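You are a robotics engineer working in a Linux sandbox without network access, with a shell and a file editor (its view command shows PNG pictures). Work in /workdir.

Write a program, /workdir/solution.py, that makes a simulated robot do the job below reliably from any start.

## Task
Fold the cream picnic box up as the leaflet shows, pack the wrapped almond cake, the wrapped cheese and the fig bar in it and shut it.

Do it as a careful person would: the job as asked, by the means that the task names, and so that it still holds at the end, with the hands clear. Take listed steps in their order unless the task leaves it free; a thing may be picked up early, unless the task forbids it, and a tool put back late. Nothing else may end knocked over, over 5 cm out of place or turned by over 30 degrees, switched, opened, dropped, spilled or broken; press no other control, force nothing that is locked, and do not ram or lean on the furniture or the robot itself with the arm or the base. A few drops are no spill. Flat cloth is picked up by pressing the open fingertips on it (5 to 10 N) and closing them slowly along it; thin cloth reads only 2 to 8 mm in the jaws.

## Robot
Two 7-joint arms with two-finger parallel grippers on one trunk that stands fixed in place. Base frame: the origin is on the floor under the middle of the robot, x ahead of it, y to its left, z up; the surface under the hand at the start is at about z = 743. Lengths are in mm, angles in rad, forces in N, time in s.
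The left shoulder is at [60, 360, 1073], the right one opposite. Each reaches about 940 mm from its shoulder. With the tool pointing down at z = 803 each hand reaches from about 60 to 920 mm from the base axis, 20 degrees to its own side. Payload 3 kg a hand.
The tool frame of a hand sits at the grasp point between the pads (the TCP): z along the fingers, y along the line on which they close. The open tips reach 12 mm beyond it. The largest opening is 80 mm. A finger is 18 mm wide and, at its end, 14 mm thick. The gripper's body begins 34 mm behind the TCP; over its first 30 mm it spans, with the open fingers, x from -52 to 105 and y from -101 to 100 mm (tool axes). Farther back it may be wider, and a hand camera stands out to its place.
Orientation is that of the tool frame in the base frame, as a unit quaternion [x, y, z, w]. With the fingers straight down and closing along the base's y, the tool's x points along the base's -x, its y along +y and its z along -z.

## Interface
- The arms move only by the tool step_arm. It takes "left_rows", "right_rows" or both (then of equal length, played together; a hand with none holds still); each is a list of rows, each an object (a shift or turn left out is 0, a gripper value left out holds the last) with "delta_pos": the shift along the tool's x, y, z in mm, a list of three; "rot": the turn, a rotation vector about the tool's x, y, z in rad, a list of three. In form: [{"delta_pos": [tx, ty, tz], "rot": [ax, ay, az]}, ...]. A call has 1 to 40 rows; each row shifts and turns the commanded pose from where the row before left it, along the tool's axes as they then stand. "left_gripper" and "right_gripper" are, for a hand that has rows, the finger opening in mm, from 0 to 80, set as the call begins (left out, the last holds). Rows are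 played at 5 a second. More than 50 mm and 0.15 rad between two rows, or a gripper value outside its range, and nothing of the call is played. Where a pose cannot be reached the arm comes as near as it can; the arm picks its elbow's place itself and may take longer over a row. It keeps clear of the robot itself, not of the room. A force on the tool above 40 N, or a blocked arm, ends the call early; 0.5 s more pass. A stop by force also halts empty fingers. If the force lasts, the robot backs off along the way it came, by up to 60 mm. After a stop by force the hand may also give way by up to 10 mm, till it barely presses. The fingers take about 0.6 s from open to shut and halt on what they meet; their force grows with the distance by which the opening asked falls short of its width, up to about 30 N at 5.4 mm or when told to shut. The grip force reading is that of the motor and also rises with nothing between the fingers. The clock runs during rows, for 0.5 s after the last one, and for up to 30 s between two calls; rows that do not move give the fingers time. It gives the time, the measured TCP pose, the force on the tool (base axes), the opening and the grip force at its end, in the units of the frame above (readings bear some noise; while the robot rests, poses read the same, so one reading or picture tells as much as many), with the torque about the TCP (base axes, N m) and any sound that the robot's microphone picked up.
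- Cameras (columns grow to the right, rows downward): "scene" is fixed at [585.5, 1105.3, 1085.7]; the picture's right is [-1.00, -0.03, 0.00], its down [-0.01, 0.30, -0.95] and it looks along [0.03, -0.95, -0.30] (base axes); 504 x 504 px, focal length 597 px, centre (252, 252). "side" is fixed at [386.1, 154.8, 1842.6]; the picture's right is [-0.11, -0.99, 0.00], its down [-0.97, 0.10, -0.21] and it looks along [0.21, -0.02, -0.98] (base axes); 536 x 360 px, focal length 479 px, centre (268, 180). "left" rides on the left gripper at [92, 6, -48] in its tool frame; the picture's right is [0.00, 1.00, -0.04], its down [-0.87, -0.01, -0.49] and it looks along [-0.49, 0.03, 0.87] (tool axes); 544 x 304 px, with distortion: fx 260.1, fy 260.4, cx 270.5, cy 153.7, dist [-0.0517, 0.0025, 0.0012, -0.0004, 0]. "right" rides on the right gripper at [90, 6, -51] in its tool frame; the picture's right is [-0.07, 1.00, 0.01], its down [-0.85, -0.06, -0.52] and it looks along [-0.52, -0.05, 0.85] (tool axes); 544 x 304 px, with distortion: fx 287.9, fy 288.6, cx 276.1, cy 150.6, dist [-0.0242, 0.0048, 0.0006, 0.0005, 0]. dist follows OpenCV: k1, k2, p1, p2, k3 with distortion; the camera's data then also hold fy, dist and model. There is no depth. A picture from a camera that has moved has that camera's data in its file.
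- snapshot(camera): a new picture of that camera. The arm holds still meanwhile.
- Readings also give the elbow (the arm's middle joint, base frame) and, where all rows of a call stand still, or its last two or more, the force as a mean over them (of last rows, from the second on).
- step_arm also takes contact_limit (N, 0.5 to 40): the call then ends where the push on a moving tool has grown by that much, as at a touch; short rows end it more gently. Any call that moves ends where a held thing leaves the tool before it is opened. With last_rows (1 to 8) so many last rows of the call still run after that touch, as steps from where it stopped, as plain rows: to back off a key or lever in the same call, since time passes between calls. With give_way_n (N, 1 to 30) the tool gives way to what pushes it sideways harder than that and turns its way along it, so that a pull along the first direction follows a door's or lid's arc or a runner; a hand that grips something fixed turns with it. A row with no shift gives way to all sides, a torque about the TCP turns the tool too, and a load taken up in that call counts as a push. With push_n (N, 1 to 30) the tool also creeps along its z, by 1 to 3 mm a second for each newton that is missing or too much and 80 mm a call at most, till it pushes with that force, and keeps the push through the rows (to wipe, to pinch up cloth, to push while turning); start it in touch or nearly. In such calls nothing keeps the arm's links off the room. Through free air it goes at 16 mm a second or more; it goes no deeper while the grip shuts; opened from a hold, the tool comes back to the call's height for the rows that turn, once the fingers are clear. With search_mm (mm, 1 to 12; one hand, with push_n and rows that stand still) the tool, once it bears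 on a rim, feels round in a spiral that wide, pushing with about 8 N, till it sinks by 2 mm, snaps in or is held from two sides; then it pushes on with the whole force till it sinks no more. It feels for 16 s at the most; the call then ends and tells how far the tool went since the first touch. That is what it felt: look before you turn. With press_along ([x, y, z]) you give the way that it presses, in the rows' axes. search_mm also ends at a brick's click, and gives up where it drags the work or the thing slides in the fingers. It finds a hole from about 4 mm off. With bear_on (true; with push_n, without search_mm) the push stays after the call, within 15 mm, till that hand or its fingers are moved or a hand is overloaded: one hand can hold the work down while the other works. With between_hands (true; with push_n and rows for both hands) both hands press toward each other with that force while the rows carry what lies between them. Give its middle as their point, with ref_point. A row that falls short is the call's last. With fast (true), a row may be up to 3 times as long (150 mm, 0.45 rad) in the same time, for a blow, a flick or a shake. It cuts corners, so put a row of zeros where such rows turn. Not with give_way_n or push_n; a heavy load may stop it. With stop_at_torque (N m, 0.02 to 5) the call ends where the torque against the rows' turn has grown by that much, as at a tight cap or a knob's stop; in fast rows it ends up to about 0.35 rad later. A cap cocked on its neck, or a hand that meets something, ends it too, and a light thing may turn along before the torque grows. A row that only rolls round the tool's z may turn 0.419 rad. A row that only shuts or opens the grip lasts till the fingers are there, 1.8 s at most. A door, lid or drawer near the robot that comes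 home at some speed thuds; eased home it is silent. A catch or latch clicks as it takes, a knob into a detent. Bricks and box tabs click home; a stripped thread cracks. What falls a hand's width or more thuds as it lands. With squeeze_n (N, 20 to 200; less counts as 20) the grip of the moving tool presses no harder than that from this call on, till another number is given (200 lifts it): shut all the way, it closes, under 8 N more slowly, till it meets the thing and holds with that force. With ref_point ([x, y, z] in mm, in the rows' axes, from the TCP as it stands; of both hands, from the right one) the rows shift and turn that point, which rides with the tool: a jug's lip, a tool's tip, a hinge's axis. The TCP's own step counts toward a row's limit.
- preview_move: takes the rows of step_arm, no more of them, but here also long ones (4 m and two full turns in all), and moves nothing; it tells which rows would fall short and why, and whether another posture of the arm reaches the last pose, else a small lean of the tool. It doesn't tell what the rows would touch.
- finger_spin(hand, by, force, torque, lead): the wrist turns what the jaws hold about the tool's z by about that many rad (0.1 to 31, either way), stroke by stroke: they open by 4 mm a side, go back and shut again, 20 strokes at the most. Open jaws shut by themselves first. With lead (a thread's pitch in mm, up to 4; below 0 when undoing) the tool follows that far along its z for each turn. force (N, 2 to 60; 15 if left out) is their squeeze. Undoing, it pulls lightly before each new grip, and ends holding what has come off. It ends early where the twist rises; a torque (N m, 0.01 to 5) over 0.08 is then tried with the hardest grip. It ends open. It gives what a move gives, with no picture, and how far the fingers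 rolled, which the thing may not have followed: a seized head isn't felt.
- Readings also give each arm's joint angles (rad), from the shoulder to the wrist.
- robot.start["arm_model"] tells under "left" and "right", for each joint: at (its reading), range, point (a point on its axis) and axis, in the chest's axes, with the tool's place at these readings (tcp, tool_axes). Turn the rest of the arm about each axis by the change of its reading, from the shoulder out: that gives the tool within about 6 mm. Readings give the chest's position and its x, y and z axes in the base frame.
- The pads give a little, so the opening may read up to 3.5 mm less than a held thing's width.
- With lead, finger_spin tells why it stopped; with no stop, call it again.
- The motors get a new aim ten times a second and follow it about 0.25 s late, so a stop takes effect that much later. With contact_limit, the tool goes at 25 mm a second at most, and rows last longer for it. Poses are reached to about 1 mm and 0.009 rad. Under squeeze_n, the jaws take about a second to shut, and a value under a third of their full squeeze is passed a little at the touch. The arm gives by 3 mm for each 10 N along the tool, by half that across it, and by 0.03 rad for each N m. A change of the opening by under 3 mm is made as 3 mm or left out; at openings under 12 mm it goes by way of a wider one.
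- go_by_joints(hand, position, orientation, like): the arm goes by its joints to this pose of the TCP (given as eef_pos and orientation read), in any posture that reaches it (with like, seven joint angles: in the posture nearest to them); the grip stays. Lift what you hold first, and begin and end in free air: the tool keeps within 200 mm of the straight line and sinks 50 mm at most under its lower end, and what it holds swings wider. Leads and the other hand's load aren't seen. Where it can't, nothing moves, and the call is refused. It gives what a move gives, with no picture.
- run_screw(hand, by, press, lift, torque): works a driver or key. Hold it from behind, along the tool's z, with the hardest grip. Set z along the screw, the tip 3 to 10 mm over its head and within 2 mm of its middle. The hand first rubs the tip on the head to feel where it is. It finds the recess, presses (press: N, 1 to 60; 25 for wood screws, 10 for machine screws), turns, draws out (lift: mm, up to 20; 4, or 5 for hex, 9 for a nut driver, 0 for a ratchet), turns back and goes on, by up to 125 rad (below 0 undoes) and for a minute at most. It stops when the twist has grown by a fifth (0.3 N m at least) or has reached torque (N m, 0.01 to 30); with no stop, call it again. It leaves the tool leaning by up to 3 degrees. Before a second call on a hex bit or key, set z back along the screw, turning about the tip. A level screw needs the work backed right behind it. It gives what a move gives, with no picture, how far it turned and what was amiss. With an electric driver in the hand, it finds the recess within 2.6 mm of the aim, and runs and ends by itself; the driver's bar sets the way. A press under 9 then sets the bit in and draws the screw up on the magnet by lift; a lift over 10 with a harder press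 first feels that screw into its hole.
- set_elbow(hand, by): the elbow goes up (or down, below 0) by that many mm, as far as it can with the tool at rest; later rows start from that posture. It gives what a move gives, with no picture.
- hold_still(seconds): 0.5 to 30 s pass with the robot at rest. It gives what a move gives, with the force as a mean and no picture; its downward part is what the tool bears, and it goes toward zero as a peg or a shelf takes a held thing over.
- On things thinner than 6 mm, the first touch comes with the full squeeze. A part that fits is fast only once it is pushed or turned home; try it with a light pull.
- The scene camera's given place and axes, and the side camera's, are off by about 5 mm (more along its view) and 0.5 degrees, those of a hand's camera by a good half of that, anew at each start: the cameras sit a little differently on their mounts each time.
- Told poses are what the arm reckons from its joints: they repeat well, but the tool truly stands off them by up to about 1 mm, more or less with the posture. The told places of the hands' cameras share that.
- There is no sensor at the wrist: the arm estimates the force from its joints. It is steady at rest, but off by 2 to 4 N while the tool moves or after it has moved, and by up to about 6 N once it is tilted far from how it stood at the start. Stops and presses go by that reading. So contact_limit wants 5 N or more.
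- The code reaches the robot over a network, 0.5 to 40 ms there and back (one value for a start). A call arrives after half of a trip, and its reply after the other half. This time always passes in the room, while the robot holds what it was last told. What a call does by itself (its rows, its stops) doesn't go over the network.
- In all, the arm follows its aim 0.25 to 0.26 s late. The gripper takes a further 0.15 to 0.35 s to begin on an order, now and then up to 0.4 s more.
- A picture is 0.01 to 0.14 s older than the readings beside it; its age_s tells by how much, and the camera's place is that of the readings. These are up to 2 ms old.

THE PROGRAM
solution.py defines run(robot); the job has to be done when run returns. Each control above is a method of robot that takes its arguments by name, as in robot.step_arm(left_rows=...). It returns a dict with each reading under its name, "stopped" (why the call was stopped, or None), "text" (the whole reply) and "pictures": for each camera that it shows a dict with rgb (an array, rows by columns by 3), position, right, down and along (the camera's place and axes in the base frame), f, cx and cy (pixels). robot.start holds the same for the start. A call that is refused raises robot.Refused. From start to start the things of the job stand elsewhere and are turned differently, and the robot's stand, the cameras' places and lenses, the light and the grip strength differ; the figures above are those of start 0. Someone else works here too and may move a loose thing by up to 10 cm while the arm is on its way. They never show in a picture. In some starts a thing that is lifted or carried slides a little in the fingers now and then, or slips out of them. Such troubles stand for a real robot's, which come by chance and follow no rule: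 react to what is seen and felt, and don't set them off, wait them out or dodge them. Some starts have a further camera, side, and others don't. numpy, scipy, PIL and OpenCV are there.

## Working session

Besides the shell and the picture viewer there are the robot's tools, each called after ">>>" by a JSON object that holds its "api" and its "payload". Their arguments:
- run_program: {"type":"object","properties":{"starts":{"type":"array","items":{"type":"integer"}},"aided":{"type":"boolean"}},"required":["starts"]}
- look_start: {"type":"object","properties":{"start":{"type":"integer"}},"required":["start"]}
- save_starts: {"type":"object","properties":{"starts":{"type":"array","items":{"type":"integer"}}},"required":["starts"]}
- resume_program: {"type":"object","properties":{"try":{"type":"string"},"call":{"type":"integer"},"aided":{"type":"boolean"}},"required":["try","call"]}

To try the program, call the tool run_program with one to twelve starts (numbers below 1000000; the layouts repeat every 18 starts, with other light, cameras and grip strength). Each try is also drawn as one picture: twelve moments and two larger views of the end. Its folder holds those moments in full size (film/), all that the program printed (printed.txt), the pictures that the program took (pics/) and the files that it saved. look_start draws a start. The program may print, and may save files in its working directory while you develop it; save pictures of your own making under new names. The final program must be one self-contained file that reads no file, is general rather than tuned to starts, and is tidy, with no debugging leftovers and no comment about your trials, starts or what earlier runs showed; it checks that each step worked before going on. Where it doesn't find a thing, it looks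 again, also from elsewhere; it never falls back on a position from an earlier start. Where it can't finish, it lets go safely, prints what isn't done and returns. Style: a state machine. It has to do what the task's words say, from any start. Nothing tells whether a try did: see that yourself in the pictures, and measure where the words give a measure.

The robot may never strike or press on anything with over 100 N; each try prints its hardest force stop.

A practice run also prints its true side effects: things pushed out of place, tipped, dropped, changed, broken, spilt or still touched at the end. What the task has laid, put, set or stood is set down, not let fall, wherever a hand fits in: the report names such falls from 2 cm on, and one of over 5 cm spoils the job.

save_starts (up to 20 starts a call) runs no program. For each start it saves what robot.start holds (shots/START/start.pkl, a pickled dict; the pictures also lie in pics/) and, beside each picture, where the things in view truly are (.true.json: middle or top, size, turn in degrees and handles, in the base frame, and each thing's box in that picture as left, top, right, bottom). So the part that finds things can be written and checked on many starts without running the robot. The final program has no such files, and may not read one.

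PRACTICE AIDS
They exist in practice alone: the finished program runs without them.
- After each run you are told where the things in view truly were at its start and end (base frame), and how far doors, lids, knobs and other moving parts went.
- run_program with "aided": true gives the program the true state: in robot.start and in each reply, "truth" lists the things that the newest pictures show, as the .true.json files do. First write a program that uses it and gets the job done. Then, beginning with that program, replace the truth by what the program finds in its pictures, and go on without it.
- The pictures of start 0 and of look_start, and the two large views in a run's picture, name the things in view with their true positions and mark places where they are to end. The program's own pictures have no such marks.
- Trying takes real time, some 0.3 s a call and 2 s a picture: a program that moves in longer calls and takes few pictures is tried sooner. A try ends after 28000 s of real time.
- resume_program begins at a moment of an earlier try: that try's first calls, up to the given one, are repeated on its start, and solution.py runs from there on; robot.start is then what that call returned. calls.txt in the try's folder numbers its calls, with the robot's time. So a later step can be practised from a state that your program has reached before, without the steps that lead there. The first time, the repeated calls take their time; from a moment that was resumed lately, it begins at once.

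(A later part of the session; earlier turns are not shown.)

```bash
        squeeze.carry(held, [self.box.toward(TRAY_PLACE, share) for share in sweep(0, 1, 0.1)])
        squeeze.check_hold(held)
        self.box, self.folds = squeeze.frame, dict.fromkeys(SIDES.panels, 36)
        squeeze.go(held._replace(z=16, push=16), squeeze.buckling(18, -8, 270, 24), step=1.5)
        squeeze.go(*[squeeze.buckling(a, (a - 44) / 3, min(330, 15 * a), 24) for a in sweep(20, 62, 3)])
        eased = squeeze.ease(60, 36)
        squeeze.go(eased._replace(x=edge + 5), Stance(edge, 130), step=20)
        return "check_tray"

    # ---- the tray

    def check_tray(self):
        self.measure(self.survey_tray(), *SIDES.panels, *BACK_EARS)
        if len(self.short_of(SIDES.panels, 8)) == 2:
            self.folds = {}
            return "find_blank"
        if self.short_of(SIDES.panels, SIDES.enough - 5 * (not self.short_of(BACK_EARS, 45))):
            return "raise_sides"
        if not self.box.near(TRAY_PLACE):
            return "move_box"
        return "fold_back_ears" if self.short_of(BACK_EARS, 83) else "hold_tray"

    def raise_sides(self):
        squeeze = Squeeze(self.arms, self.box, SIDES, self.table_level)
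        self.arms.go(LEFT, self.box.pose((100, 200, 200)), free=True)
        squeeze.hover(self.folds)
        self.check_box_in_place()
        squeeze.nip([self.box.toward(TRAY_PLACE, share) for share in sweep(0, 1, 0.34)])
        self.box = squeeze.frame
        self.folds.update(dict.fromkeys(SIDES.panels, 76))
        squeeze.overfold(66)
        squeeze.go(Stance(135, 25), Stance(140, 130), step=20)
        return "check_tray"

    def side_grip(self, sign, y, tilt, reach=27, lift=0, lean=10):
        """The pose that pinches the far (sign 1) or the near side wall, the camera over the tray."""
        wall = rot(Y, sign * lean)
        point = (sign * SIDE_X, y, CARD / 2 + lift) + wall @ (0, 0, reach)
        return self.box.pose(point, wall @ rot(X, -tilt) @ rot(Z, -90 * sign))

    def near_grip(self, reach=27, **changes):
        return self.side_grip(-1, -60, -10, reach, **changes)

    def far_grip(self, reach=27, **changes):
        return self.side_grip(1, 60, 15, reach, **changes)

    def rim_grip(self, reach=20, lift=0):
        return self.box.pose((0, RIM_Y, reach + lift), RIM_TURN)

    def carry_box(self, frames):
        """The poses of the right hand that take the box, which it pinches, along these frames."""
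        position, axes = self.arms.aim[RIGHT]
        return [(frame.world(self.box.local(position)), frame.axes @ self.box.axes.T @ axes) for frame in frames]

    def move_box(self):
        place, grip = (LID_PLACE, self.rim_grip) if self.locked else (TRAY_PLACE, self.near_grip)
        self.arms.go(LEFT, self.arms.shifted(LEFT, 100 * Y + 40 * Z), free=True)
        self.pinch(RIGHT, grip(100), grip())
        frames = [self.box.toward(place, share) for share in sweep(0, 1, 0.1)]
        self.arms.go(RIGHT, *self.carry_box([frame.at(3 * Z) for frame in frames] + frames[-1:]), step=12, turn=2.5)
        self.box = frames[-1]
        self.release(RIGHT)
        return "check_lid" if self.locked else "check_tray"

    def fold_ear(self, hand, ear, top):
        """Sweep an ear inward past square with the shut fingers, and let its crease set."""
        side, _, (_, end, _), _ = PANELS[ear]
        sign, wall = PANELS[side][2][0], self.folds[side]

        def behind(angle, height=30):
            x = SIDE_X + 27 * cosd(wall) + 15 * cosd(angle) - 36 * sind(angle)
            y = EAR_Y + 36 * cosd(angle) + 15 * sind(angle)
            yaw = np.interp(angle, (-25, 60), (20, 90)) if sign > 0 else 90      # narrow on the leaflet's side
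            return self.box.pose((sign * x, end * y, height), rot(X, -10 * end) @ rot(Z, -yaw * end))

        self.arms.go(hand, behind(-30, 90), gap=0, free=True)
        self.arms.go(hand, *[behind(a) for a in sweep(-30, top, 8)], step=20)
        self.folds[ear] = 0.575 * top
        self.arms.wait(4)
        self.arms.go(hand, *[behind(a) for a in sweep(top, 50, 18)], behind(50, 100), step=20)

    def fold_back_ears(self):
        self.pinch(RIGHT, self.near_grip(110), self.near_grip())
        for ear in self.short_of(BACK_EARS, 83):
            self.fold_ear(LEFT, ear, BACK_EARS[ear])
        self.release(RIGHT)
        return "check_tray"

    # ---- the front wall

    def hold_tray(self):
        self.pinch(LEFT, self.far_grip(110), self.far_grip())
        self.folds["far side"] = 80
        return "check_front" if "front" in self.folds else "fold_front_ears"

    def check_front(self):
        target = self.box.world((-20, -110, 30))
        views = [self.look({RIGHT: (target, self.box.yaw + yaw)}, 290, 40)[0] for yaw in (90, 20)]
        self.measure(views + [self.view(SCENE)], "front", "top", *FRONT_EARS)
        if self.folds["front"] > 35:
            return "roll_front"
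        return "fold_front_ears" if self.short_of(FRONT_EARS, 58) else "raise_front"

    def fold_front_ears(self):
        for ear in self.short_of(FRONT_EARS, 58):
            self.fold_ear(RIGHT, ear, FRONT_EARS[ear])
        return "check_front"

''')
sub(f,'''    def raise_front(self):
''','''    def raise_front(self):
        """Lift the tray by its far wall, slip a finger under the front wall's edge and swing it up."""
''','pad(-226, 100), gap=44)','pad(-226, 100), gap=44, free=True)',
'''        self.arms.wait(3)
        self.arms.go(RIGHT, *[under(a, 108)''','''        self.folds.update(front=48)
        self.arms.wait(3)
        self.arms.go(RIGHT, *[under(a, 108)''',
'''        self.folds.update(front=48)
        self.inspect_front("front", "top")
        return "roll_front"''','''        return "check_front"''',
'''        self.arms.move({LEFT: [self.far_grip(lean=1)],
                        RIGHT: [straddle(-128, -205, 150, 20), straddle(-128, -205, 66, 20)]}, step=25)
        self.arms.go(RIGHT, *[rising(a) for a in sweep(50, 90, 5)], straddle(-128, -106, 95, 37))
        self.arms.go(RIGHT, straddle(-99, -104, 95, 37), step=5)
        self.arms.go(RIGHT, *[rolling(a) for a in sweep(6, 102, 6)])
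''','''        self.arms.move({LEFT: [self.far_grip(lean=1)], RIGHT: [straddle(-128, -205, 150, 20)]}, step=25)
        if self.folds["top"] < 25:
            self.arms.go(RIGHT, straddle(-128, -205, 66, 20), step=25, free=True)
            self.arms.go(RIGHT, *[rising(a) for a in sweep(50, 90, 5)], straddle(-128, -106, 95, 37))
        else:
            self.arms.go(RIGHT, straddle(-128, -150, 95, 37), straddle(-128, -106, 95, 37), step=15)
        self.arms.go(RIGHT, straddle(-99, -104, 95, 37), step=5)
        self.folds.update(front=52, top=55, inner=45)
        self.arms.go(RIGHT, *[rolling(a) for a in sweep(6, 102, 6)])
''','''    def rim_grip(self, frame, height=20):
        return frame.pose((0, RIM_Y, height), RIM_TURN)

''','','''        for _ in range(3):
            self.arms.go(RIGHT, astride(-96''','''        self.arms.clicks = 0
        for _ in range(3):
            self.arms.go(RIGHT, astride(-96''')
cut(f,'''        self.arms.grip(RIGHT, 40)
        self.arms.withdraw(RIGHT, 90)''','    # ---- shutting','''        self.locked = True
        self.folds.update(dict.fromkeys((*SIDES.panels, *FRONT_EARS), 89), front=90, top=81, inner=98)
        self.arms.grip(RIGHT, 40)
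        self.arms.withdraw(RIGHT, 90)
        self.release(LEFT)
        self.measure(self.survey_tray())
        return "move_box"

    # ---- the lid

    def check_lid(self):
        views = self.survey(((0, 220, 60), self.box.yaw - 130), ((0, 60, 30), self.box.yaw + 70))
        swung = self.folds.get("lid", 0) > 0
        self.measure(views, "back", *["lid"] * swung, "flap", *WINGS.panels)
        if not self.box.near(LID_PLACE):
            return "move_box"
        if not self.folded_up:
            if self.folds["back"] < 15 or self.folds["flap"] < 30:
                return "fold_back"
            if len(self.short_of(WINGS.panels, 12)) == 2:
                return "crease_wings"
            if self.short_of(WINGS.panels, WINGS.enough):
                return "raise_wings"
        self.folded_up = True
        return "find_food" if len(self.packed) < len(SLOTS) else "shut_lid"

    def fold_back(self):
        """Tip the tray so that the flap can be pinched, then fold the back wall and the flap by it."""
        def tipped(share):
            return flat.at((0, 0, 15 * np.sqrt(share))).swung((0, FRONT_Y, 0), pitch=17 * share)

        def flap_grip(back, lid, flap, reach=18, share=0):
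            point = folded("flap", (0, FLAP_Y + reach, CARD / 2), {"back": back, "lid": lid, "flap": flap})
            return tipped(share).pose(point, rot(X, back + lid + flap - 90))

        flat, shares = self.box, sweep(0, 1, 0.07) ** 2
        hanging = self.folds["back"] - 2.7, -2, self.folds["flap"] * (self.folds["flap"] > 12)
        self.pinch(RIGHT, self.rim_grip(90), self.rim_grip())
        tipping = self.carry_box([tipped(s) for s in shares])
        self.arms.go(LEFT, flat.pose((0, 330, 260), rot(X, -45)), flap_grip(*hanging, 110, 1), gap=80, free=True)
        self.arms.go(RIGHT, *tipping)
        self.arms.go(LEFT, flap_grip(*hanging, 18, 1), step=15)
        self.arms.pinch(LEFT)
        self.arms.move({LEFT: [flap_grip(15 - 15 * s, 10 - 10 * s, 0, 19 - s, s) for s in shares[::-1]],
                        RIGHT: tipping[::-1]})
        self.arms.go(LEFT, *[flap_grip(a, 15, -5, 19) for a in sweep(18, 86, 4)])
        self.folds.update(back=26, lid=-2)
        self.arms.wait(3)
        self.arms.go(LEFT, *[flap_grip(a, 10, 0) for a in sweep(85, 45, 5)],
                     *[flap_grip(45, 10, a) for a in sweep(5, 105, 5)])
        self.folds.update(flap=54)
        self.arms.wait(3)
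        self.arms.go(LEFT, *[flap_grip(45, 10, a) for a in sweep(100, 55, 5)],
                     *[flap_grip(a, -2, 54) for a in sweep(51, 27, 3)])
        self.arms.grip(LEFT, 60)
        self.arms.withdraw(LEFT, 85)
        self.release(RIGHT)
        return "check_lid"

    def lid_frames(self, first, last):
        """The frames of the lid, at the middle of its wings, as it swings about the back crease."""
        level = self.box.at((0, WING_MIDDLE, 0))
        return [level.swung((0, BACK_Y - WING_MIDDLE, 0), pitch=pitch) for pitch in sweep(first, last, 2.4)]

    def crease_wings(self):
        """Press the lid flat, which tips the tray up, and squeeze it till the creases of both wings buckle."""
        frames = self.lid_frames(0, self.folds["back"] - 3)
        squeeze = Squeeze(self.arms, frames[0], WINGS, self.table_level)
        edge = squeeze.edge
        # Swivelled, the raised finger of each hand presses the lid flat while the other comes down beside the wing.
        over = Stance(edge + 6, 18, -2.5, up=12, finger=-31, swivel=15, roll=20)
        held = Stance(edge, 16, -8, up=12, push=9, roll=2)
        for hand in HANDS:
            self.arms.go(hand, squeeze.pose(hand, over._replace(z=150, lean=0)), gap=60, free=True)
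        self.check_box_in_place()
        squeeze.go(over._replace(z=80, lean=0), step=25)
        squeeze.go(over, step=6)
        squeeze.go(over._replace(x=edge, push=5), step=2)
        squeeze.go(over._replace(x=edge, push=5, swivel=0),
                   Stance(edge, 14, -2.5, up=12, push=5, finger=-43, swivel=-10, roll=20),
                   Stance(edge, 14, -2.5, up=12, push=5, finger=-43, swivel=-10, roll=6),
                   Stance(edge, 14, -2.5, up=12, push=6, finger=-43, roll=6),
                   held, step=4, turn=2.5)
        squeeze.check_hold(held)
        bent = squeeze.buckling(16, -9, 310, 22)
        squeeze.go(Stance(edge, 13, -9, up=12, push=16), bent, step=1.5)
        squeeze.go(*[bent._replace(push=push) for push in (25, 27, 27)])
        squeeze.go(*[squeeze.buckling(a, (a - 45) / 3, 310, 27) for a in (*sweep(17, 32, 1), *sweep(35, 62, 3))])
        self.folds.update(dict.fromkeys(WINGS.panels, 36))
        eased = squeeze.ease(60, 48)
        squeeze.carry(eased, frames)
        squeeze.go(eased._replace(x=edge + 5, z=eased.z - 5), Stance(edge + 5, 130), step=15)
        return "check_lid"

    def raise_wings(self):
        frames = self.lid_frames(self.folds["back"] - 1.5, 0)
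        squeeze = Squeeze(self.arms, frames[0], WINGS, self.table_level)
        self.arms.go(LEFT, frames[0].pose((150, 30, 170)), free=True)
        squeeze.hover(self.folds)
        self.check_box_in_place()
        squeeze.nip(frames)
        self.folds.update(dict.fromkeys(WINGS.panels, 88))
        squeeze.overfold(108)
        squeeze.carry(squeeze.pushing(108, 0), frames[:0:-1])
        squeeze.go(Stance(125, 25, 10), Stance(140, 130), step=15)
        return "check_lid"

    # ---- packing

    def food_name(self):
        return list(SLOTS)[len(self.packed)]

    def food_width(self):
        return stretched(self.food_name(), USUAL_SIZE[self.food_name()], self.food.values)[1]

    def sight_food(self, views, frame, sizes, **options):
        return Sighting(views, food_model(self.food_name()), frame, sizes, **options)

    def food_is_at(self, frame, view, **options):
        return self.sight_food([view], frame, self.food.values, **options).agreement() > 0.42

    def food_grip(self, height):
        """The pose with the fingers across the food where it was found, the tips that high over its underside."""
        return Frame(self.food.frame.origin, wrap(self.food.frame.yaw, 35, 180)).pose((0, 0, height))

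    def find_food(self):
        name, table, views = self.food_name(), self.box.origin[2], []
        self.arms.go(LEFT, self.box.pose((100, 330, 260)), free=True)
        for x, y, yaw in ((620, -170, 0), (600, -230, 70), (550, -380, -20), (560, 100, 60)):
            views += self.look({RIGHT: (np.array([x, y, table]), yaw)}, 420, 25)
            frame, score = spot_food(name, views, self.casts, table)
            if score > 0.75:
                break
        require(score > 0.3, f"the {name} is not to be seen")
        self.food_views = [self.look({RIGHT: (frame.origin, yaw)}, 230, 35)[0] for yaw in (-30, 30, 95)]
        frame, _ = spot_food(name, self.food_views, self.casts, table)
        self.food = self.sight_food(self.food_views, frame, {}, loose=DIMENSIONS, height_doubt=8, reaches=(16, 8, 4))
        return "pick_food" if self.food.agreement() > 0.55 else "find_food"

    def steady_grip_force(self):
        forces = []
        for _ in range(3):
            self.arms.wait(0.5)
            forces.append(self.arms.grip_force(RIGHT))
        return np.mean(forces)

    def grip_gently(self):
        """Close in tiny steps till the jaws just press: a millimetre more would bring their full force.

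        The jaws make no small moves, so they open again before each step."""
        width = self.food_width()
        step, force = (0.5, 1.8) if self.food_name() == CAKE else (0.2, 1.2)
        for gap in np.arange(width + 4.5, width - 9, -step):
            self.arms.grip(RIGHT, gap + 4.5)
            self.arms.grip(RIGHT, gap)
            if self.arms.grip_force(RIGHT) > force - 0.2 and self.steady_grip_force() > force:
                return True
        return False

    def pick_food(self):
        self.arms.go(RIGHT, self.food_grip(100), self.food_grip(50), free=True)
        close = self.view(RIGHT)
        if not self.food_is_at(self.food.frame, close):
            return self.leave_food("has been moved")
        self.food = self.sight_food(self.food_views + [close], self.food.frame, {},
                                    loose=DIMENSIONS, height_doubt=8, reaches=(12, 6, 4))
        self.arms.go(RIGHT, self.food_grip(30), gap=self.food_width() + 11, free=True)
        if not self.food_is_at(self.food.frame, self.view(RIGHT), reaches=(6, 4)):
            return self.leave_food("has been moved")
        self.arms.go(RIGHT, self.food_grip(7), step=5)
        if not self.grip_gently():
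            return self.leave_food("is not between the fingers")
        self.arms.go(RIGHT, self.food_grip(24), step=4)
        if self.steady_grip_force() < 0.6:
            return self.leave_food("has slipped")
        self.carrying = True
        return "place_food"

    def leave_food(self, reason):
        print(f"The {self.food_name()} {reason}.")
        self.carrying = False
        self.arms.grip(RIGHT, max(self.arms.gap(RIGHT), self.food_width() + 9))
        self.arms.withdraw(RIGHT, 100)
        return "find_food"

    def set_down(self, pose):
        self.arms.go(RIGHT, (pose[0] + 20 * Z, pose[1]), step=15, free=True)
        self.arms.go(RIGHT, pose, step=4)
        self.arms.grip(RIGHT, self.food_width() + 9)
        self.carrying = False
        self.arms.withdraw(RIGHT, 85)

    def place_food(self):
        x, y, yaw = SLOTS[self.food_name()]
        slot = Frame(self.box.world((x, y, CARD)), self.box.yaw + yaw)
        above = slot.pose((0, 0, 80))
        self.arms.go(RIGHT, self.arms.shifted(RIGHT, Z * (above[0] - self.arms.aim[RIGHT][0])), above, step=20, turn=6)
        if self.box_has_moved():
            return "place_food"
        if self.steady_grip_force() < 0.6:
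            return self.leave_food("has slipped")
        self.set_down(slot.pose((0, 0, 8)))
        if not self.food_is_at(slot, self.view(RIGHT), reaches=(24, 12, 6, 4)):
            return self.leave_food("is not in its place")
        self.packed.append(self.food_name())
        return "find_food" if len(self.packed) < len(SLOTS) else "check_lid"

''')
sub(f,'''        self.inspect_lid("back", "lid")
        self.arms.go(RIGHT, in_front(-150, 110), in_front(-125, 42), gap=60)
        self.arms.go(RIGHT, in_front(FRONT_Y - 3, 42), step=8)
        self.arms.go(LEFT, self.box.pose((0, 400, 260), rot(X, -30)), hooking(17, 260), gap=80)
''','''        self.arms.go(RIGHT, in_front(-150, 110), in_front(-135, 75), gap=60, free=True)
        self.arms.go(LEFT, self.box.pose((0, 400, 260), rot(X, -30)), hooking(17, 260), gap=80, free=True)
        self.check_box_in_place()
        self.arms.go(RIGHT, in_front(-120, 42), in_front(FRONT_Y - 3, 42), step=10)
''','''        self.arms.go(RIGHT, in_front(-170, 50)''','''        self.folds.update(back=52, lid=45)
        self.arms.go(RIGHT, in_front(-170, 50)''','''        self.folds.update(back=88, lid=92, flap=87)
        self.inspect_tray("back", "lid")
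        return "done"
''','''        return "check_shut"

    def check_shut(self):
        self.folds.update(back=88, lid=93, flap=87)
        self.measure(self.survey_tray(), "lid", "flap", *WINGS.panels)
        return "done"
''')
# dev harness
cut('z_dev.py','    def sight(self','    def memory','''    def sight(self,views,loose=(),**o):
        pre=dict(views=[v.n for v in views],box0=(self.box.origin,self.box.yaw),folds0=dict(self.folds),mounts=dict(self.mounts),loose=self.__dict__.pop('panels',loose),options=o)
        try: Job.sight(self,views,loose,**o)
        finally: self.note('sight',box=(LAST[-1].frame.origin,LAST[-1].frame.yaw),folds=dict(LAST[-1].values),agree=LAST[-1].agreement(),**pre)
    def measure(self,views,*panels): self.panels=panels; return Job.measure(self,views,*panels)
    def box_has_moved(self):
        m=Job.box_has_moved(self); self.note('moved',here=LAST[-2].agreement(),best=LAST[-1].agreement()); return m
    def sight_food(self,views,frame,sizes,**o):
        S=Job.sight_food(self,views,frame,sizes,**o); name=self.food_name()
        self.note('food',name=name,views=[v.n for v in views],frame0=(frame.origin,frame.yaw),frame=(S.frame.origin,S.frame.yaw),size=stretched(name,USUAL_SIZE[name],S.values),agree=S.agreement(),mounts=dict(self.mounts),casts=self.casts,options=o); return S
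''')
sub('z_dev.py','HOOK=None\n','''HOOK=None
LAST=[]; _init=Sighting.__init__
def _logged(s,*a,**k): _init(s,*a,**k); LAST[:]=LAST[-1:]+[s]
Sighting.__init__=_logged
''',"('arms','spy','blank_views')","('arms','spy','blank_views','food','food_views')","clicks=self.arms.clicks,","arms={k:getattr(self.arms,k) for k in('clicks','pinching','home','home_joints')},","job.arms.clicks=m['clicks']","job.arms.__dict__.update(m.get('arms',{}))")
s=open('tv.py').read()
s=s.replace("""        elif e['kind']=='food' and len""","""        elif e['kind']=='moved' and '-q' not in sys.argv: o.append(f"m{e['here']*100:.0f}/{e['best']*100:.0f}")
        elif e['kind']=='food' and len(e['views'])<4 and '-q' not in sys.argv: o.append(f"a{e['agree']*100:.0f}")
        elif e['kind']=='food' and len""")
open('tv.py','w').write(s)
E
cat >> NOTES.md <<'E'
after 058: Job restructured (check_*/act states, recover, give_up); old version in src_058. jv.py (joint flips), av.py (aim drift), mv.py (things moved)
E
python3 mk.py
```

```text
1418 lines
```

>>> {"api": "run_program", "payload": {"starts": [112,116,121], "aided": true}}

```text
start 112: the program ran to its end; ended at 738 s after 442 calls; force stops 0; side effects: none; picture: runs/059_start112/film.png
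truly, at the start (base frame, mm): cream picnic box middle [516.0, 189.0, 735.0], turned 22.0 degrees; wrapped almond cake middle [623.0, -272.0, 755.0], turned 115.0 degrees; cream picnic box inside top [515.0, 191.0, 737.0], turned 22.0 degrees; wrapped cheese middle [594.0, -185.0, 754.0], turned 20.0 degrees; fig bar middle [540.0, -117.0, 754.0], turned 28.0 degrees; picnic serving board middle [586.0, -198.0, 739.0], turned -153.0 degrees; cream picnic box right side middle [629.0, 236.0, 735.0], turned to 0.0 degrees (shut 90.0, open 0.0); picnic box leaflet middle [830.0, 338.0, 866.0], turned -78.0 degrees; cream picnic box right back ear middle [581.0, 353.0, 735.0], turned to 0.0 degrees (shut 90.0, open 0.0); cream picnic box right front ear middle [677.0, 118.0, 735.0], turned to -0.0 degrees (shut 90.0, open 0.0); cream picnic box back wall middle [467.0, 307.0, 735.0], turned to -0.0 degrees (shut 90.0, open 0.0); cream picnic box inner wall middle [586.0, 19.0, 735.0], turned to 0.0 degrees (shut 90.0, open 0.0); cream picnic box front wall middle [564.0, 72.0, 735.0], turned to -0.0 degrees (shut 90.0, open 0.0); cream picnic box wall top middle [575.0, 45.0, 735.0], turned to -0.0 degrees (shut 90.0, open 0.0); cream picnic box left side middle [403.0, 143.0, 735.0], turned to 0.0 degrees (shut 90.0, open 0.0); cream picnic box right lid wing middle [524.0, 466.0, 735.0], turned to 0.0 degrees (shut 90.0, open 0.0)
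truly, at the end (base frame, mm): cream picnic box middle [578.0, 144.0, 735.0], turned 32.0 degrees; wrapped almond cake middle [532.0, 152.0, 747.0], turned 123.0 degrees; cream picnic box inside top [577.0, 145.0, 737.0], turned 32.0 degrees; wrapped cheese middle [594.0, 189.0, 746.0], turned 122.0 degrees; fig bar middle [603.0, 104.0, 746.0], turned 32.0 degrees; cream picnic box wall top middle [631.0, 61.0, 787.0], turned to 80.8 degrees (shut 90.0, open 0.0); cream picnic box back wall middle [523.0, 231.0, 761.0], turned to 87.6 degrees (shut 90.0, open 0.0); cream picnic box front wall middle [632.0, 58.0, 761.0], turned to 89.5 degrees (shut 90.0, open 0.0); cream picnic box inner wall middle [629.0, 64.0, 762.0], turned to 98.3 degrees (shut 90.0, open 0.0); cream picnic box lid flap middle [626.0, 68.0, 762.0], turned to 86.5 degrees (shut 90.0, open 0.0); cream picnic box left front ear middle [574.0, 25.0, 761.0], turned to 89.6 degrees (shut 90.0, open 0.0); cream picnic box right back ear middle [582.0, 264.0, 761.0], turned to 89.7 degrees (shut 90.0, open 0.0); cream picnic box left back ear middle [467.0, 190.0, 761.0], turned to 89.7 degrees (shut 90.0, open 0.0); cream picnic box right front ear middle [687.0, 97.0, 761.0], turned to 89.6 degrees (shut 90.0, open 0.0); cream picnic box lid middle [574.0, 150.0, 785.0], turned to 93.2 degrees (shut 90.0, open 0.0); cream picnic box right lid wing middle [653.0, 197.0, 765.0], turned to 89.2 degrees (shut 90.0, open 0.0)
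truly, parts that move: cream picnic box right side turns from 90 (shut) to 0 (open) degrees: 0 at the start, 0 to 135 on the way, 89.4 at the end; cream picnic box right back ear turns from 90 (shut) to 0 (open) degrees: 0 at the start, -1 to 162.3 on the way, 89.7 at the end; cream picnic box right front ear turns from 90 (shut) to 0 (open) degrees: -0 at the start, -1 to 125.5 on the way, 89.6 at the end; cream picnic box back wall turns from 90 (shut) to 0 (open) degrees: -0 at the start, -1.3 to 90.6 on the way, 87.6 at the end; cream picnic box inner wall turns from 90 (shut) to 0 (open) degrees: 0 at the start, 0 to 108.9 on the way, 98.3 at the end; cream picnic box front wall turns from 90 (shut) to 0 (open) degrees: -0 at the start, -0.4 to 90.5 on the way, 89.5 at the end; cream picnic box wall top turns from 90 (shut) to 0 (open) degrees: -0 at the start, -0 to 97.5 on the way, 80.8 at the end; cream picnic box left side turns from 90 (shut) to 0 (open) degrees: 0 at the start, 0 to 130.1 on the way, 89.4 at the end

start 116: the program ran to its end; ended at 161 s after 86 calls; force stops 0; side effects: none; picture: runs/059_start116/film.png
truly, at the start (base frame, mm): cream picnic box middle [568.0, 99.0, 734.0], turned 54.0 degrees; wrapped almond cake middle [467.0, -218.0, 755.0], turned 70.0 degrees; cream picnic box inside top [567.0, 100.0, 735.0], turned 54.0 degrees; wrapped cheese middle [536.0, -253.0, 753.0], turned 157.0 degrees; fig bar middle [605.0, -256.0, 752.0], turned 101.0 degrees; cream picnic box back wall middle [466.0, 175.0, 734.0], turned to -0.0 degrees (shut 90.0, open 0.0); cream picnic box right side middle [641.0, 197.0, 734.0], turned to 0.0 degrees (shut 90.0, open 0.0); cream picnic box right back ear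 middle [539.0, 272.0, 734.0], turned to 0.0 degrees (shut 90.0, open 0.0); picnic serving board middle [543.0, -235.0, 738.0], turned 91.0 degrees; cream picnic box left side middle [495.0, 1.0, 734.0], turned to 0.0 degrees (shut 90.0, open 0.0); cream picnic box left back ear middle [393.0, 76.0, 734.0], turned to 0.0 degrees (shut 90.0, open 0.0); cream picnic box front wall middle [670.0, 23.0, 734.0], turned to -0.0 degrees (shut 90.0, open 0.0); cream picnic box lid middle [367.0, 247.0, 734.0], turned to 0.0 degrees (shut 90.0, open 0.0); cream picnic box right front ear middle [743.0, 121.0, 734.0], turned to -0.0 degrees (shut 90.0, open 0.0); cream picnic box right lid wing middle [431.0, 339.0, 734.0], turned to 0.0 degrees (shut 90.0, open 0.0); cream picnic box wall top middle [693.0, 6.0, 734.0], turned to -0.0 degrees (shut 90.0, open 0.0)
truly, at the end (base frame, mm): cream picnic box middle [499.0, 305.0, 734.0], turned 3.0 degrees; wrapped almond cake middle [467.0, -218.0, 755.0], turned 70.0 degrees; cream picnic box inside top [498.0, 306.0, 735.0], turned 3.0 degrees; wrapped cheese middle [536.0, -253.0, 753.0], turned 157.0 degrees; fig bar middle [605.0, -256.0, 752.0], turned 101.0 degrees; cream picnic box wall top middle [506.0, 149.0, 735.0], turned to 0.4 degrees (shut 90.0, open 0.0); cream picnic box inner wall middle [507.0, 120.0, 735.0], turned to 0.2 degrees (shut 90.0, open 0.0); cream picnic box front wall middle [504.0, 177.0, 734.0], turned to 0.9 degrees (shut 90.0, open 0.0); cream picnic box right front ear middle [622.0, 183.0, 748.0], turned to 0.0 degrees (shut 90.0, open 0.0); cream picnic box left front ear middle [388.0, 172.0, 749.0], turned to 0.0 degrees (shut 90.0, open 0.0); picnic serving board middle [543.0,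 -235.0, 738.0], turned 91.0 degrees; cream picnic box right side middle [617.0, 310.0, 748.0], turned to 32.5 degrees (shut 90.0, open 0.0); cream picnic box left side middle [382.0, 299.0, 749.0], turned to 36.7 degrees (shut 90.0, open 0.0); cream picnic box right back ear middle [610.0, 437.0, 748.0], turned to 1.3 degrees (shut 90.0, open 0.0); cream picnic box back wall middle [493.0, 432.0, 734.0], turned to -0.0 degrees (shut 90.0, open 0.0); cream picnic box left back ear middle [376.0, 426.0, 750.0], turned to 1.2 degrees (shut 90.0, open 0.0)
truly, parts that move: cream picnic box back wall turns from 90 (shut) to 0 (open) degrees: -0 at the start, -1.4 to 1.6 on the way, -0 at the end; cream picnic box right side turns from 90 (shut) to 0 (open) degrees: 0 at the start, 0 to 61.6 on the way, 32.5 at the end; cream picnic box right back ear turns from 90 (shut) to 0 (open) degrees: 0 at the start, 0 to 1.3 on the way, 1.3 at the end; cream picnic box left side turns from 90 (shut) to 0 (open) degrees: 0 at the start, 0 to 68.8 on the way, 36.7 at the end; cream picnic box left back ear turns from 90 (shut) to 0 (open) degrees: 0 at the start, 0 to 1.2 on the way, 1.2 at the end; cream picnic box front wall turns from 90 (shut) to 0 (open) degrees: -0 at the start, -0 to 1 on the way, 0.9 at the end; cream picnic box lid turns from 90 (shut) to 0 (open) degrees: 0 at the start, 0 to 0 on the way, 0 at the end; cream picnic box right front ear turns from 90 (shut) to 0 (open) degrees: -0 at the start, -0 to -0 on the way, 0 at the end
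raise_sides: the robot refused: row 1 steps farther than a row can; nothing moved
raise_sides: the robot refused: row 1 steps farther than a row can; nothing moved
raise_sides: the robot refused: row 1 steps farther than a row can; nothing moved
raise_sides: the robot refused: row 1 steps farther than a row can; nothing moved
Not done: folding the box, packing the fig bar, packing the almond cake, packing the cheese, shutting the lid

start 121: the program ran to its end; ended at 167 s after 101 calls; force stops 0; side effects: none; picture: runs/059_start121/film.png
truly, at the start (base frame, mm): cream picnic box middle [675.0, 242.0, 738.0], turned 18.0 degrees; wrapped almond cake middle [669.0, -98.0, 759.0], turned -37.0 degrees; cream picnic box inside top [675.0, 244.0, 740.0], turned 18.0 degrees; wrapped cheese middle [644.0, -168.0, 757.0], turned 147.0 degrees; fig bar middle [592.0, -244.0, 757.0], turned -28.0 degrees; cream picnic box left back ear middle [521.0, 326.0, 738.0], turned to 0.0 degrees (shut 90.0, open 0.0); cream picnic box left side middle [559.0, 205.0, 738.0], turned to 0.0 degrees (shut 90.0, open 0.0); cream picnic box back wall middle [637.0, 364.0, 738.0], turned to -0.0 degrees (shut 90.0, open 0.0); picnic serving board middle [650.0, -179.0, 743.0], turned -32.0 degrees; cream picnic box left lid wing middle [492.0, 450.0, 738.0], turned to 0.0 degrees (shut 90.0, open 0.0); cream picnic box lid middle [600.0, 480.0, 738.0], turned to 0.0 degrees (shut 90.0, open 0.0); cream picnic box left front ear middle [597.0, 84.0, 738.0], turned to -0.0 degrees (shut 90.0, open 0.0); cream picnic box right back ear middle [754.0, 400.0, 738.0], turned to 0.0 degrees (shut 90.0, open 0.0); cream picnic box front wall middle [714.0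, 121.0, 738.0], turned to -0.0 degrees (shut 90.0, open 0.0); cream picnic box right side middle [792.0, 279.0, 738.0], turned to 0.0 degrees (shut 90.0, open 0.0); cream picnic box wall top middle [722.0, 93.0, 738.0], turned to -0.0 degrees (shut 90.0, open 0.0)
truly, at the end (base frame, mm): cream picnic box middle [547.0, 310.0, 739.0], turned 3.0 degrees; wrapped almond cake middle [669.0, -98.0, 759.0], turned -37.0 degrees; cream picnic box inside top [547.0, 312.0, 740.0], turned 3.0 degrees; wrapped cheese middle [644.0, -168.0, 757.0], turned 147.0 degrees; fig bar middle [592.0, -244.0, 757.0], turned -28.0 degrees; cream picnic box left side middle [435.0, 305.0, 759.0], turned to 52.3 degrees (shut 90.0, open 0.0); cream picnic box left front ear middle [441.0, 178.0, 759.0], turned to -0.1 degrees (shut 90.0, open 0.0); cream picnic box left back ear middle [429.0, 432.0, 759.0], turned to 0.9 degrees (shut 90.0, open 0.0); cream picnic box right side middle [661.0, 316.0, 757.0], turned to 47.6 degrees (shut 90.0, open 0.0); cream picnic box right front ear middle [667.0, 188.0, 757.0], turned to -1.0 degrees (shut 90.0, open 0.0); cream picnic box right back ear middle [655.0, 442.0, 757.0], turned to -0.3 degrees (shut 90.0, open 0.0); cream picnic box front wall middle [553.0, 183.0, 739.0], turned to 0.1 degrees (shut 90.0, open 0.0); cream picnic box back wall middle [541.0, 437.0, 739.0], turned to -0.1 degrees (shut 90.0, open 0.0); cream picnic box wall top middle [554.0, 154.0, 739.0], turned to 0.2 degrees (shut 90.0, open 0.0); cream picnic box inner wall middle [556.0, 126.0, 739.0], turned to 0.1 degrees (shut 90.0, open 0.0); cream picnic box left lid wing middle [423.0, 557.0, 739.0], turned to 1.3 degrees (shut 90.0, open 0.0)
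truly, parts that move: cream picnic box left back ear turns from 90 (shut) to 0 (open) degrees: 0 at the start, 0 to 1.3 on the way, 0.9 at the end; cream picnic box left side turns from 90 (shut) to 0 (open) degrees: 0 at the start, 0 to 91.9 on the way, 52.3 at the end; cream picnic box back wall turns from 90 (shut) to 0 (open) degrees: -0 at the start, -1.2 to 1.2 on the way, -0.1 at the end; cream picnic box left lid wing turns from 90 (shut) to 0 (open) degrees: 0 at the start, 0 to 1.4 on the way, 1.3 at the end; cream picnic box lid turns from 90 (shut) to 0 (open) degrees: 0 at the start, 0 to 0 on the way, 0 at the end; cream picnic box left front ear turns from 90 (shut) to 0 (open) degrees: -0 at the start, -0.1 to -0 on the way, -0.1 at the end; cream picnic box right back ear turns from 90 (shut) to 0 (open) degrees: 0 at the start, -0.3 to 1.3 on the way, -0.3 at the end; cream picnic box front wall turns from 90 (shut) to 0 (open) degrees: -0 at the start, -0 to 1 on the way, 0.1 at the end
raise_sides: stopped in row 19 (left hand): the arm was blocked (hand on something outside); the commanded pose is now the measured one
raise_sides: stopped in row 18 (left hand): the arm was blocked (hand on something outside); the commanded pose is now the measured one
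raise_sides: stopped in row 15 (left hand): the arm was blocked (hand on something outside); the commanded pose is now the measured one
recover: the robot refused: row 1 steps farther than a row can; nothing moved
recover: the robot refused: row 1 steps farther than a row can; nothing moved
recover: the robot refused: row 1 steps farther than a row can; nothing moved
recover: the robot refused: row 1 steps farther than a row can; nothing moved
recover: the robot refused: row 1 steps farther than a row can; nothing moved
recover: the robot refused: row 1 steps farther than a row can; nothing moved
recover: the robot refused: row 1 steps farther than a row can; nothing moved
recover: the robot refused: row 1 steps farther than a row can; nothing moved
recover: the robot refused: row 1 steps farther than a row can; nothing moved
recover: the robot refused: row 1 steps farther than a row can; nothing moved
Not done: folding the box, packing the fig bar, packing the almond cake, packing the cheese, shutting the lid
The hands may not be clear: the robot refused: row 1 steps farther than a row can; nothing moved
```

```bash
cd /workdir && python3 tv.py 59 | cut -c1-3000
```

```text
059_start112 |find_blank@0 (-1,1,-2,-0.1 a93) |crease_sides@9 m82/82 (0,1,1,-0.1 a93) |check_tray@26 (1,1,1,-0.2 a90 R32/32 L35/36 RB0/1 LB0/1) |raise_sides@30 m69/72 |check_tray@42 (1,0,1,-0.2 a83 R77/78 L74/74 RB0/-1 LB0/0) |fold_back_ears@46 m68/72 |check_tray@60 (0,0,1,-0.3 a82 R69/70 L74/74 RB98/94 LB95/93) |hold_tray@64 m70/76 |fold_front_ears@68 |check_front@76 (1,0,1,-0.4 a63 F-2/0 T4/0 LF70/72 RF70/72) |raise_front@81 |check_front@89 (1,0,1,-0.4 a67 F45/46 T5/1 LF75/72 RF80/77) |roll_front@94 |lock_front@108 [113 heard: click, click] (1,-1,1,-0.2 a89) |move_box@123 m74/85 |check_lid@131 (0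,-1,1,-0.3 a89 B0/-0 Fl-1/0 RW-3/0 LW-1/0) |fold_back@135 m94/97 |check_lid@153 (0,-2,1,-0.2 a77 B27/0 Fl54/54 RW-1/0 LW-2/0) |crease_wings@157 m73/81 |check_lid@171 (0,-2,1,0.2 a82 B29/29 Fl54/54 RW33/35 LW32/34) |raise_wings@175 m82/83 |check_lid@188 (1,-2,1,-0.2 a84 B25/25 Fl53/54 RW90/90 LW89/89) |find_food@192 a95 |pick_food@201 a100 (fig 0,-1,3 -0d s-0.9,-1.2,-2.3 a97) a97 |place_food@257 m66/67 a89 |find_food@267 a75 |pick_food@282 a47 (alm 1,-3,1 0d s3.2,-1.2,-0.9 a72) a90 [315 STOP row 1 (right hand): the held thing left the tool] [317 STOP row 1 (right hand): the held thing left the tool] [322 STOP row 1 (right hand): the held thing left the tool] [326 STOP row 1 (right hand): the held thing left the tool] |place_food@333 m82/82 a47 |find_food@343 a88 |pick_food@352 a100 (che 0,0,2 -1d s-2.2,-1.1,-1.2 a94) a100 |place_food@404 m83/84 a100 |check_lid@414 (1,-3,1,-0.1 a86 B25/25 Fl53/54 RW90/90 LW88/89) |shut_lid@418 m47/48 |check_shut@438 (0,-1,1,0.0 a95 Lid90/93 Fl28/86 RW61/89 LW84/89) END L=89 R=89 LF=90 RF=90 LB=90 RB=90 F=90 T=81 I=98 B=88 Lid=93 LW=89 RW=89 Fl=86 cake(-34,31,14) cheese(38,29,13) fig(0,-47,13)
059_start116 |find_blank@0 (-2,-1,2,-0.1 a85) |crease_sides@9 m70/71 (-2,-1,0,-0.1 a85) |check_tray@30 (-2,0,0,0.2 a95 R33/32 L35/37 RB0/1 LB0/1) |raise_sides@35 [38 SHORT l row 5: the arm would meet the other arm; short by 15.0 mm and 0.0 rad)] <<raise_sides: the robot refused: row 1 steps farther than a row can; nothing moved>> |recover@38 m97/98 |check_tray@43 (-2,0,0,0.2 a95 R33/32 L34/37 RB0/1 LB0/1) |raise_sides@47 [50 SHORT l row 1: the arm would meet the other arm; short by 24.0 mm and 0.0 rad)] <<raise_sides: the robot refused: row 1 steps farther than a row can; nothing moved>> |recover@50 m99/99 |check_tray@54 (-1,0,0,0.2 a96 R33/32 L34/37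 RB0/1 LB0/1) |raise_sides@58 [61 SHORT l row 1: the arm would meet the other arm; short by 18.0 mm and 0.0 rad)] <<raise_sides: the robot refused: row 1 steps farther than a row can; nothing moved>> |recover@61 m98/99 |check_tray@65 (-2,0,0,0.2 a95 R32/32 L35/37 RB0/1 LB0/1) |raise_sides@69 [72 SHORT l row 1: the arm would meet the other arm; short by 20.0 mm and 0.0 rad)] <<raise_sides: the robot refused: row 1 steps farther than a row can; nothing moved>> |recover@72 m99/99 |check_tray@76 (-2,0,0,0.2 a95 R33/32 L34/37 RB0/1 LB0/1) |give_up@80 <<Not done: folding the box, packing the fig bar, packing the almond cake, packing the cheese, shutting the lid>> END L=37 R=32 LB=1 RB=1 cake(-55,-521,23) cheese(12,-559,21) fig(81,-565,20)
059_start121 |find_blank@0 (0,0,1,0.1 a93) |crease_sides@9 m83/83 (0,0,1,0.1 a93) |check_tray@27 (0,1,0,0.2 a48 R33/33 L37/36 RB2/1 LB2/1) |raise_sides@32 m46/51 [40 STOP row 19 (left hand): the arm was blocked (hand on something outside)] <<raise_sides: stopped in row 19 (left hand): the arm was blocked (hand on something outside); the commanded pose is now the measured one>> |recover@40 [42 SHORT r row 8: the arm would meet the other arm; short by 8.0 mm and 0.0 rad)] [43 SHORT r row 1: the arm would meet the other arm; short by 24.0 mm and 0.0 rad)] [44 SHORT r row 1: the arm would meet the other arm; short by 41.0 mm and 0.0 rad)] m33/58 |check_tray@47 (0,0,0,-0.1 a63 R41/44 L36/36 RB12/1 LB0/1) |raise_sides@51 m56/60 [59 STOP row 18 (left hand): the arm was blocked (hand on something outside)] <<raise_sides: stopped in row 18 (left hand): the arm was blocked (hand on something outside); the commanded pose is now the measured one>> |recover@59 [61 SHORT r row 8: the arm would meet the other arm; short by 17.0 mm and 0.0 rad)] [62 SHORT r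 row 1: the arm would meet the other arm; short by 35.0 mm and 0.0 rad)] m22/55 |check_tray@65 (0,0,0,0.2 a62 R44/46 L46/47 RB12/0 LB0/1) |raise_sides@69 m59/62 [77 STOP row 15 (left hand): the arm was blocked (hand on something outside)] <<raise_sides: stopped in row 15 (left hand): the arm was blocked (hand on something outside); the commanded pose is now the measured one>> |recover@77 [79 SHORT r row 7: the arm would meet the other arm; short by 16.0 mm and 0.0 rad)] [80 SHORT r row 1: the arm would meet the other arm; short by 34.0 mm and 0.0 rad)] <<recover: the robot refused: row 1 steps farther than a row can; nothing moved>> |recover@80 [81 SHORT r row 1: the arm would meet the other arm; short by 20.0 mm and 0.0 rad)] <<recover: the robot refused: row 1 steps farther than a row can; nothing moved>> |recover@81 [82 SHORT r row 1: the arm would meet the other arm; short by 13.0 mm and 0.0 rad)] <<recover: the robot refused: row 1 steps farther than a row can; nothing moved>> |recover@82 [83 SHORT r row 1: the arm would meet the other arm; short by 13.0 mm and 0.0 rad)] <<recover: the robot refused: row 1 steps farther than a row can; nothing moved>> |recover@83 [84 SHORT r row 1: the arm would meet the other arm; short by 13.0 mm and 0.0 rad)] <<recover: the robot refused: row 1 steps farther than a row can; nothing moved>> |recover@84 [85 SHORT r row 1: the arm would meet the other arm; short by 13.0 mm and 0.0 rad)] <<recover: the robot refused: row 1 steps farther than a row can; nothing moved>> |recover@85 [86 SHORT r row 1: the arm would meet the other arm; short by 13.0 mm and 0.0 rad)] <<recover: the robot refused: row 1 steps farther than a row can; nothing moved>> |recover@86 [87 SHORT r row 1: the arm would meet the other arm; short by 13.0 mm and 0.0 rad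)] <<recover: the robot refused: row 1 steps farther than a row can; nothing moved>> |recover@87 [88 SHORT r row 1: the arm would meet the ot
```

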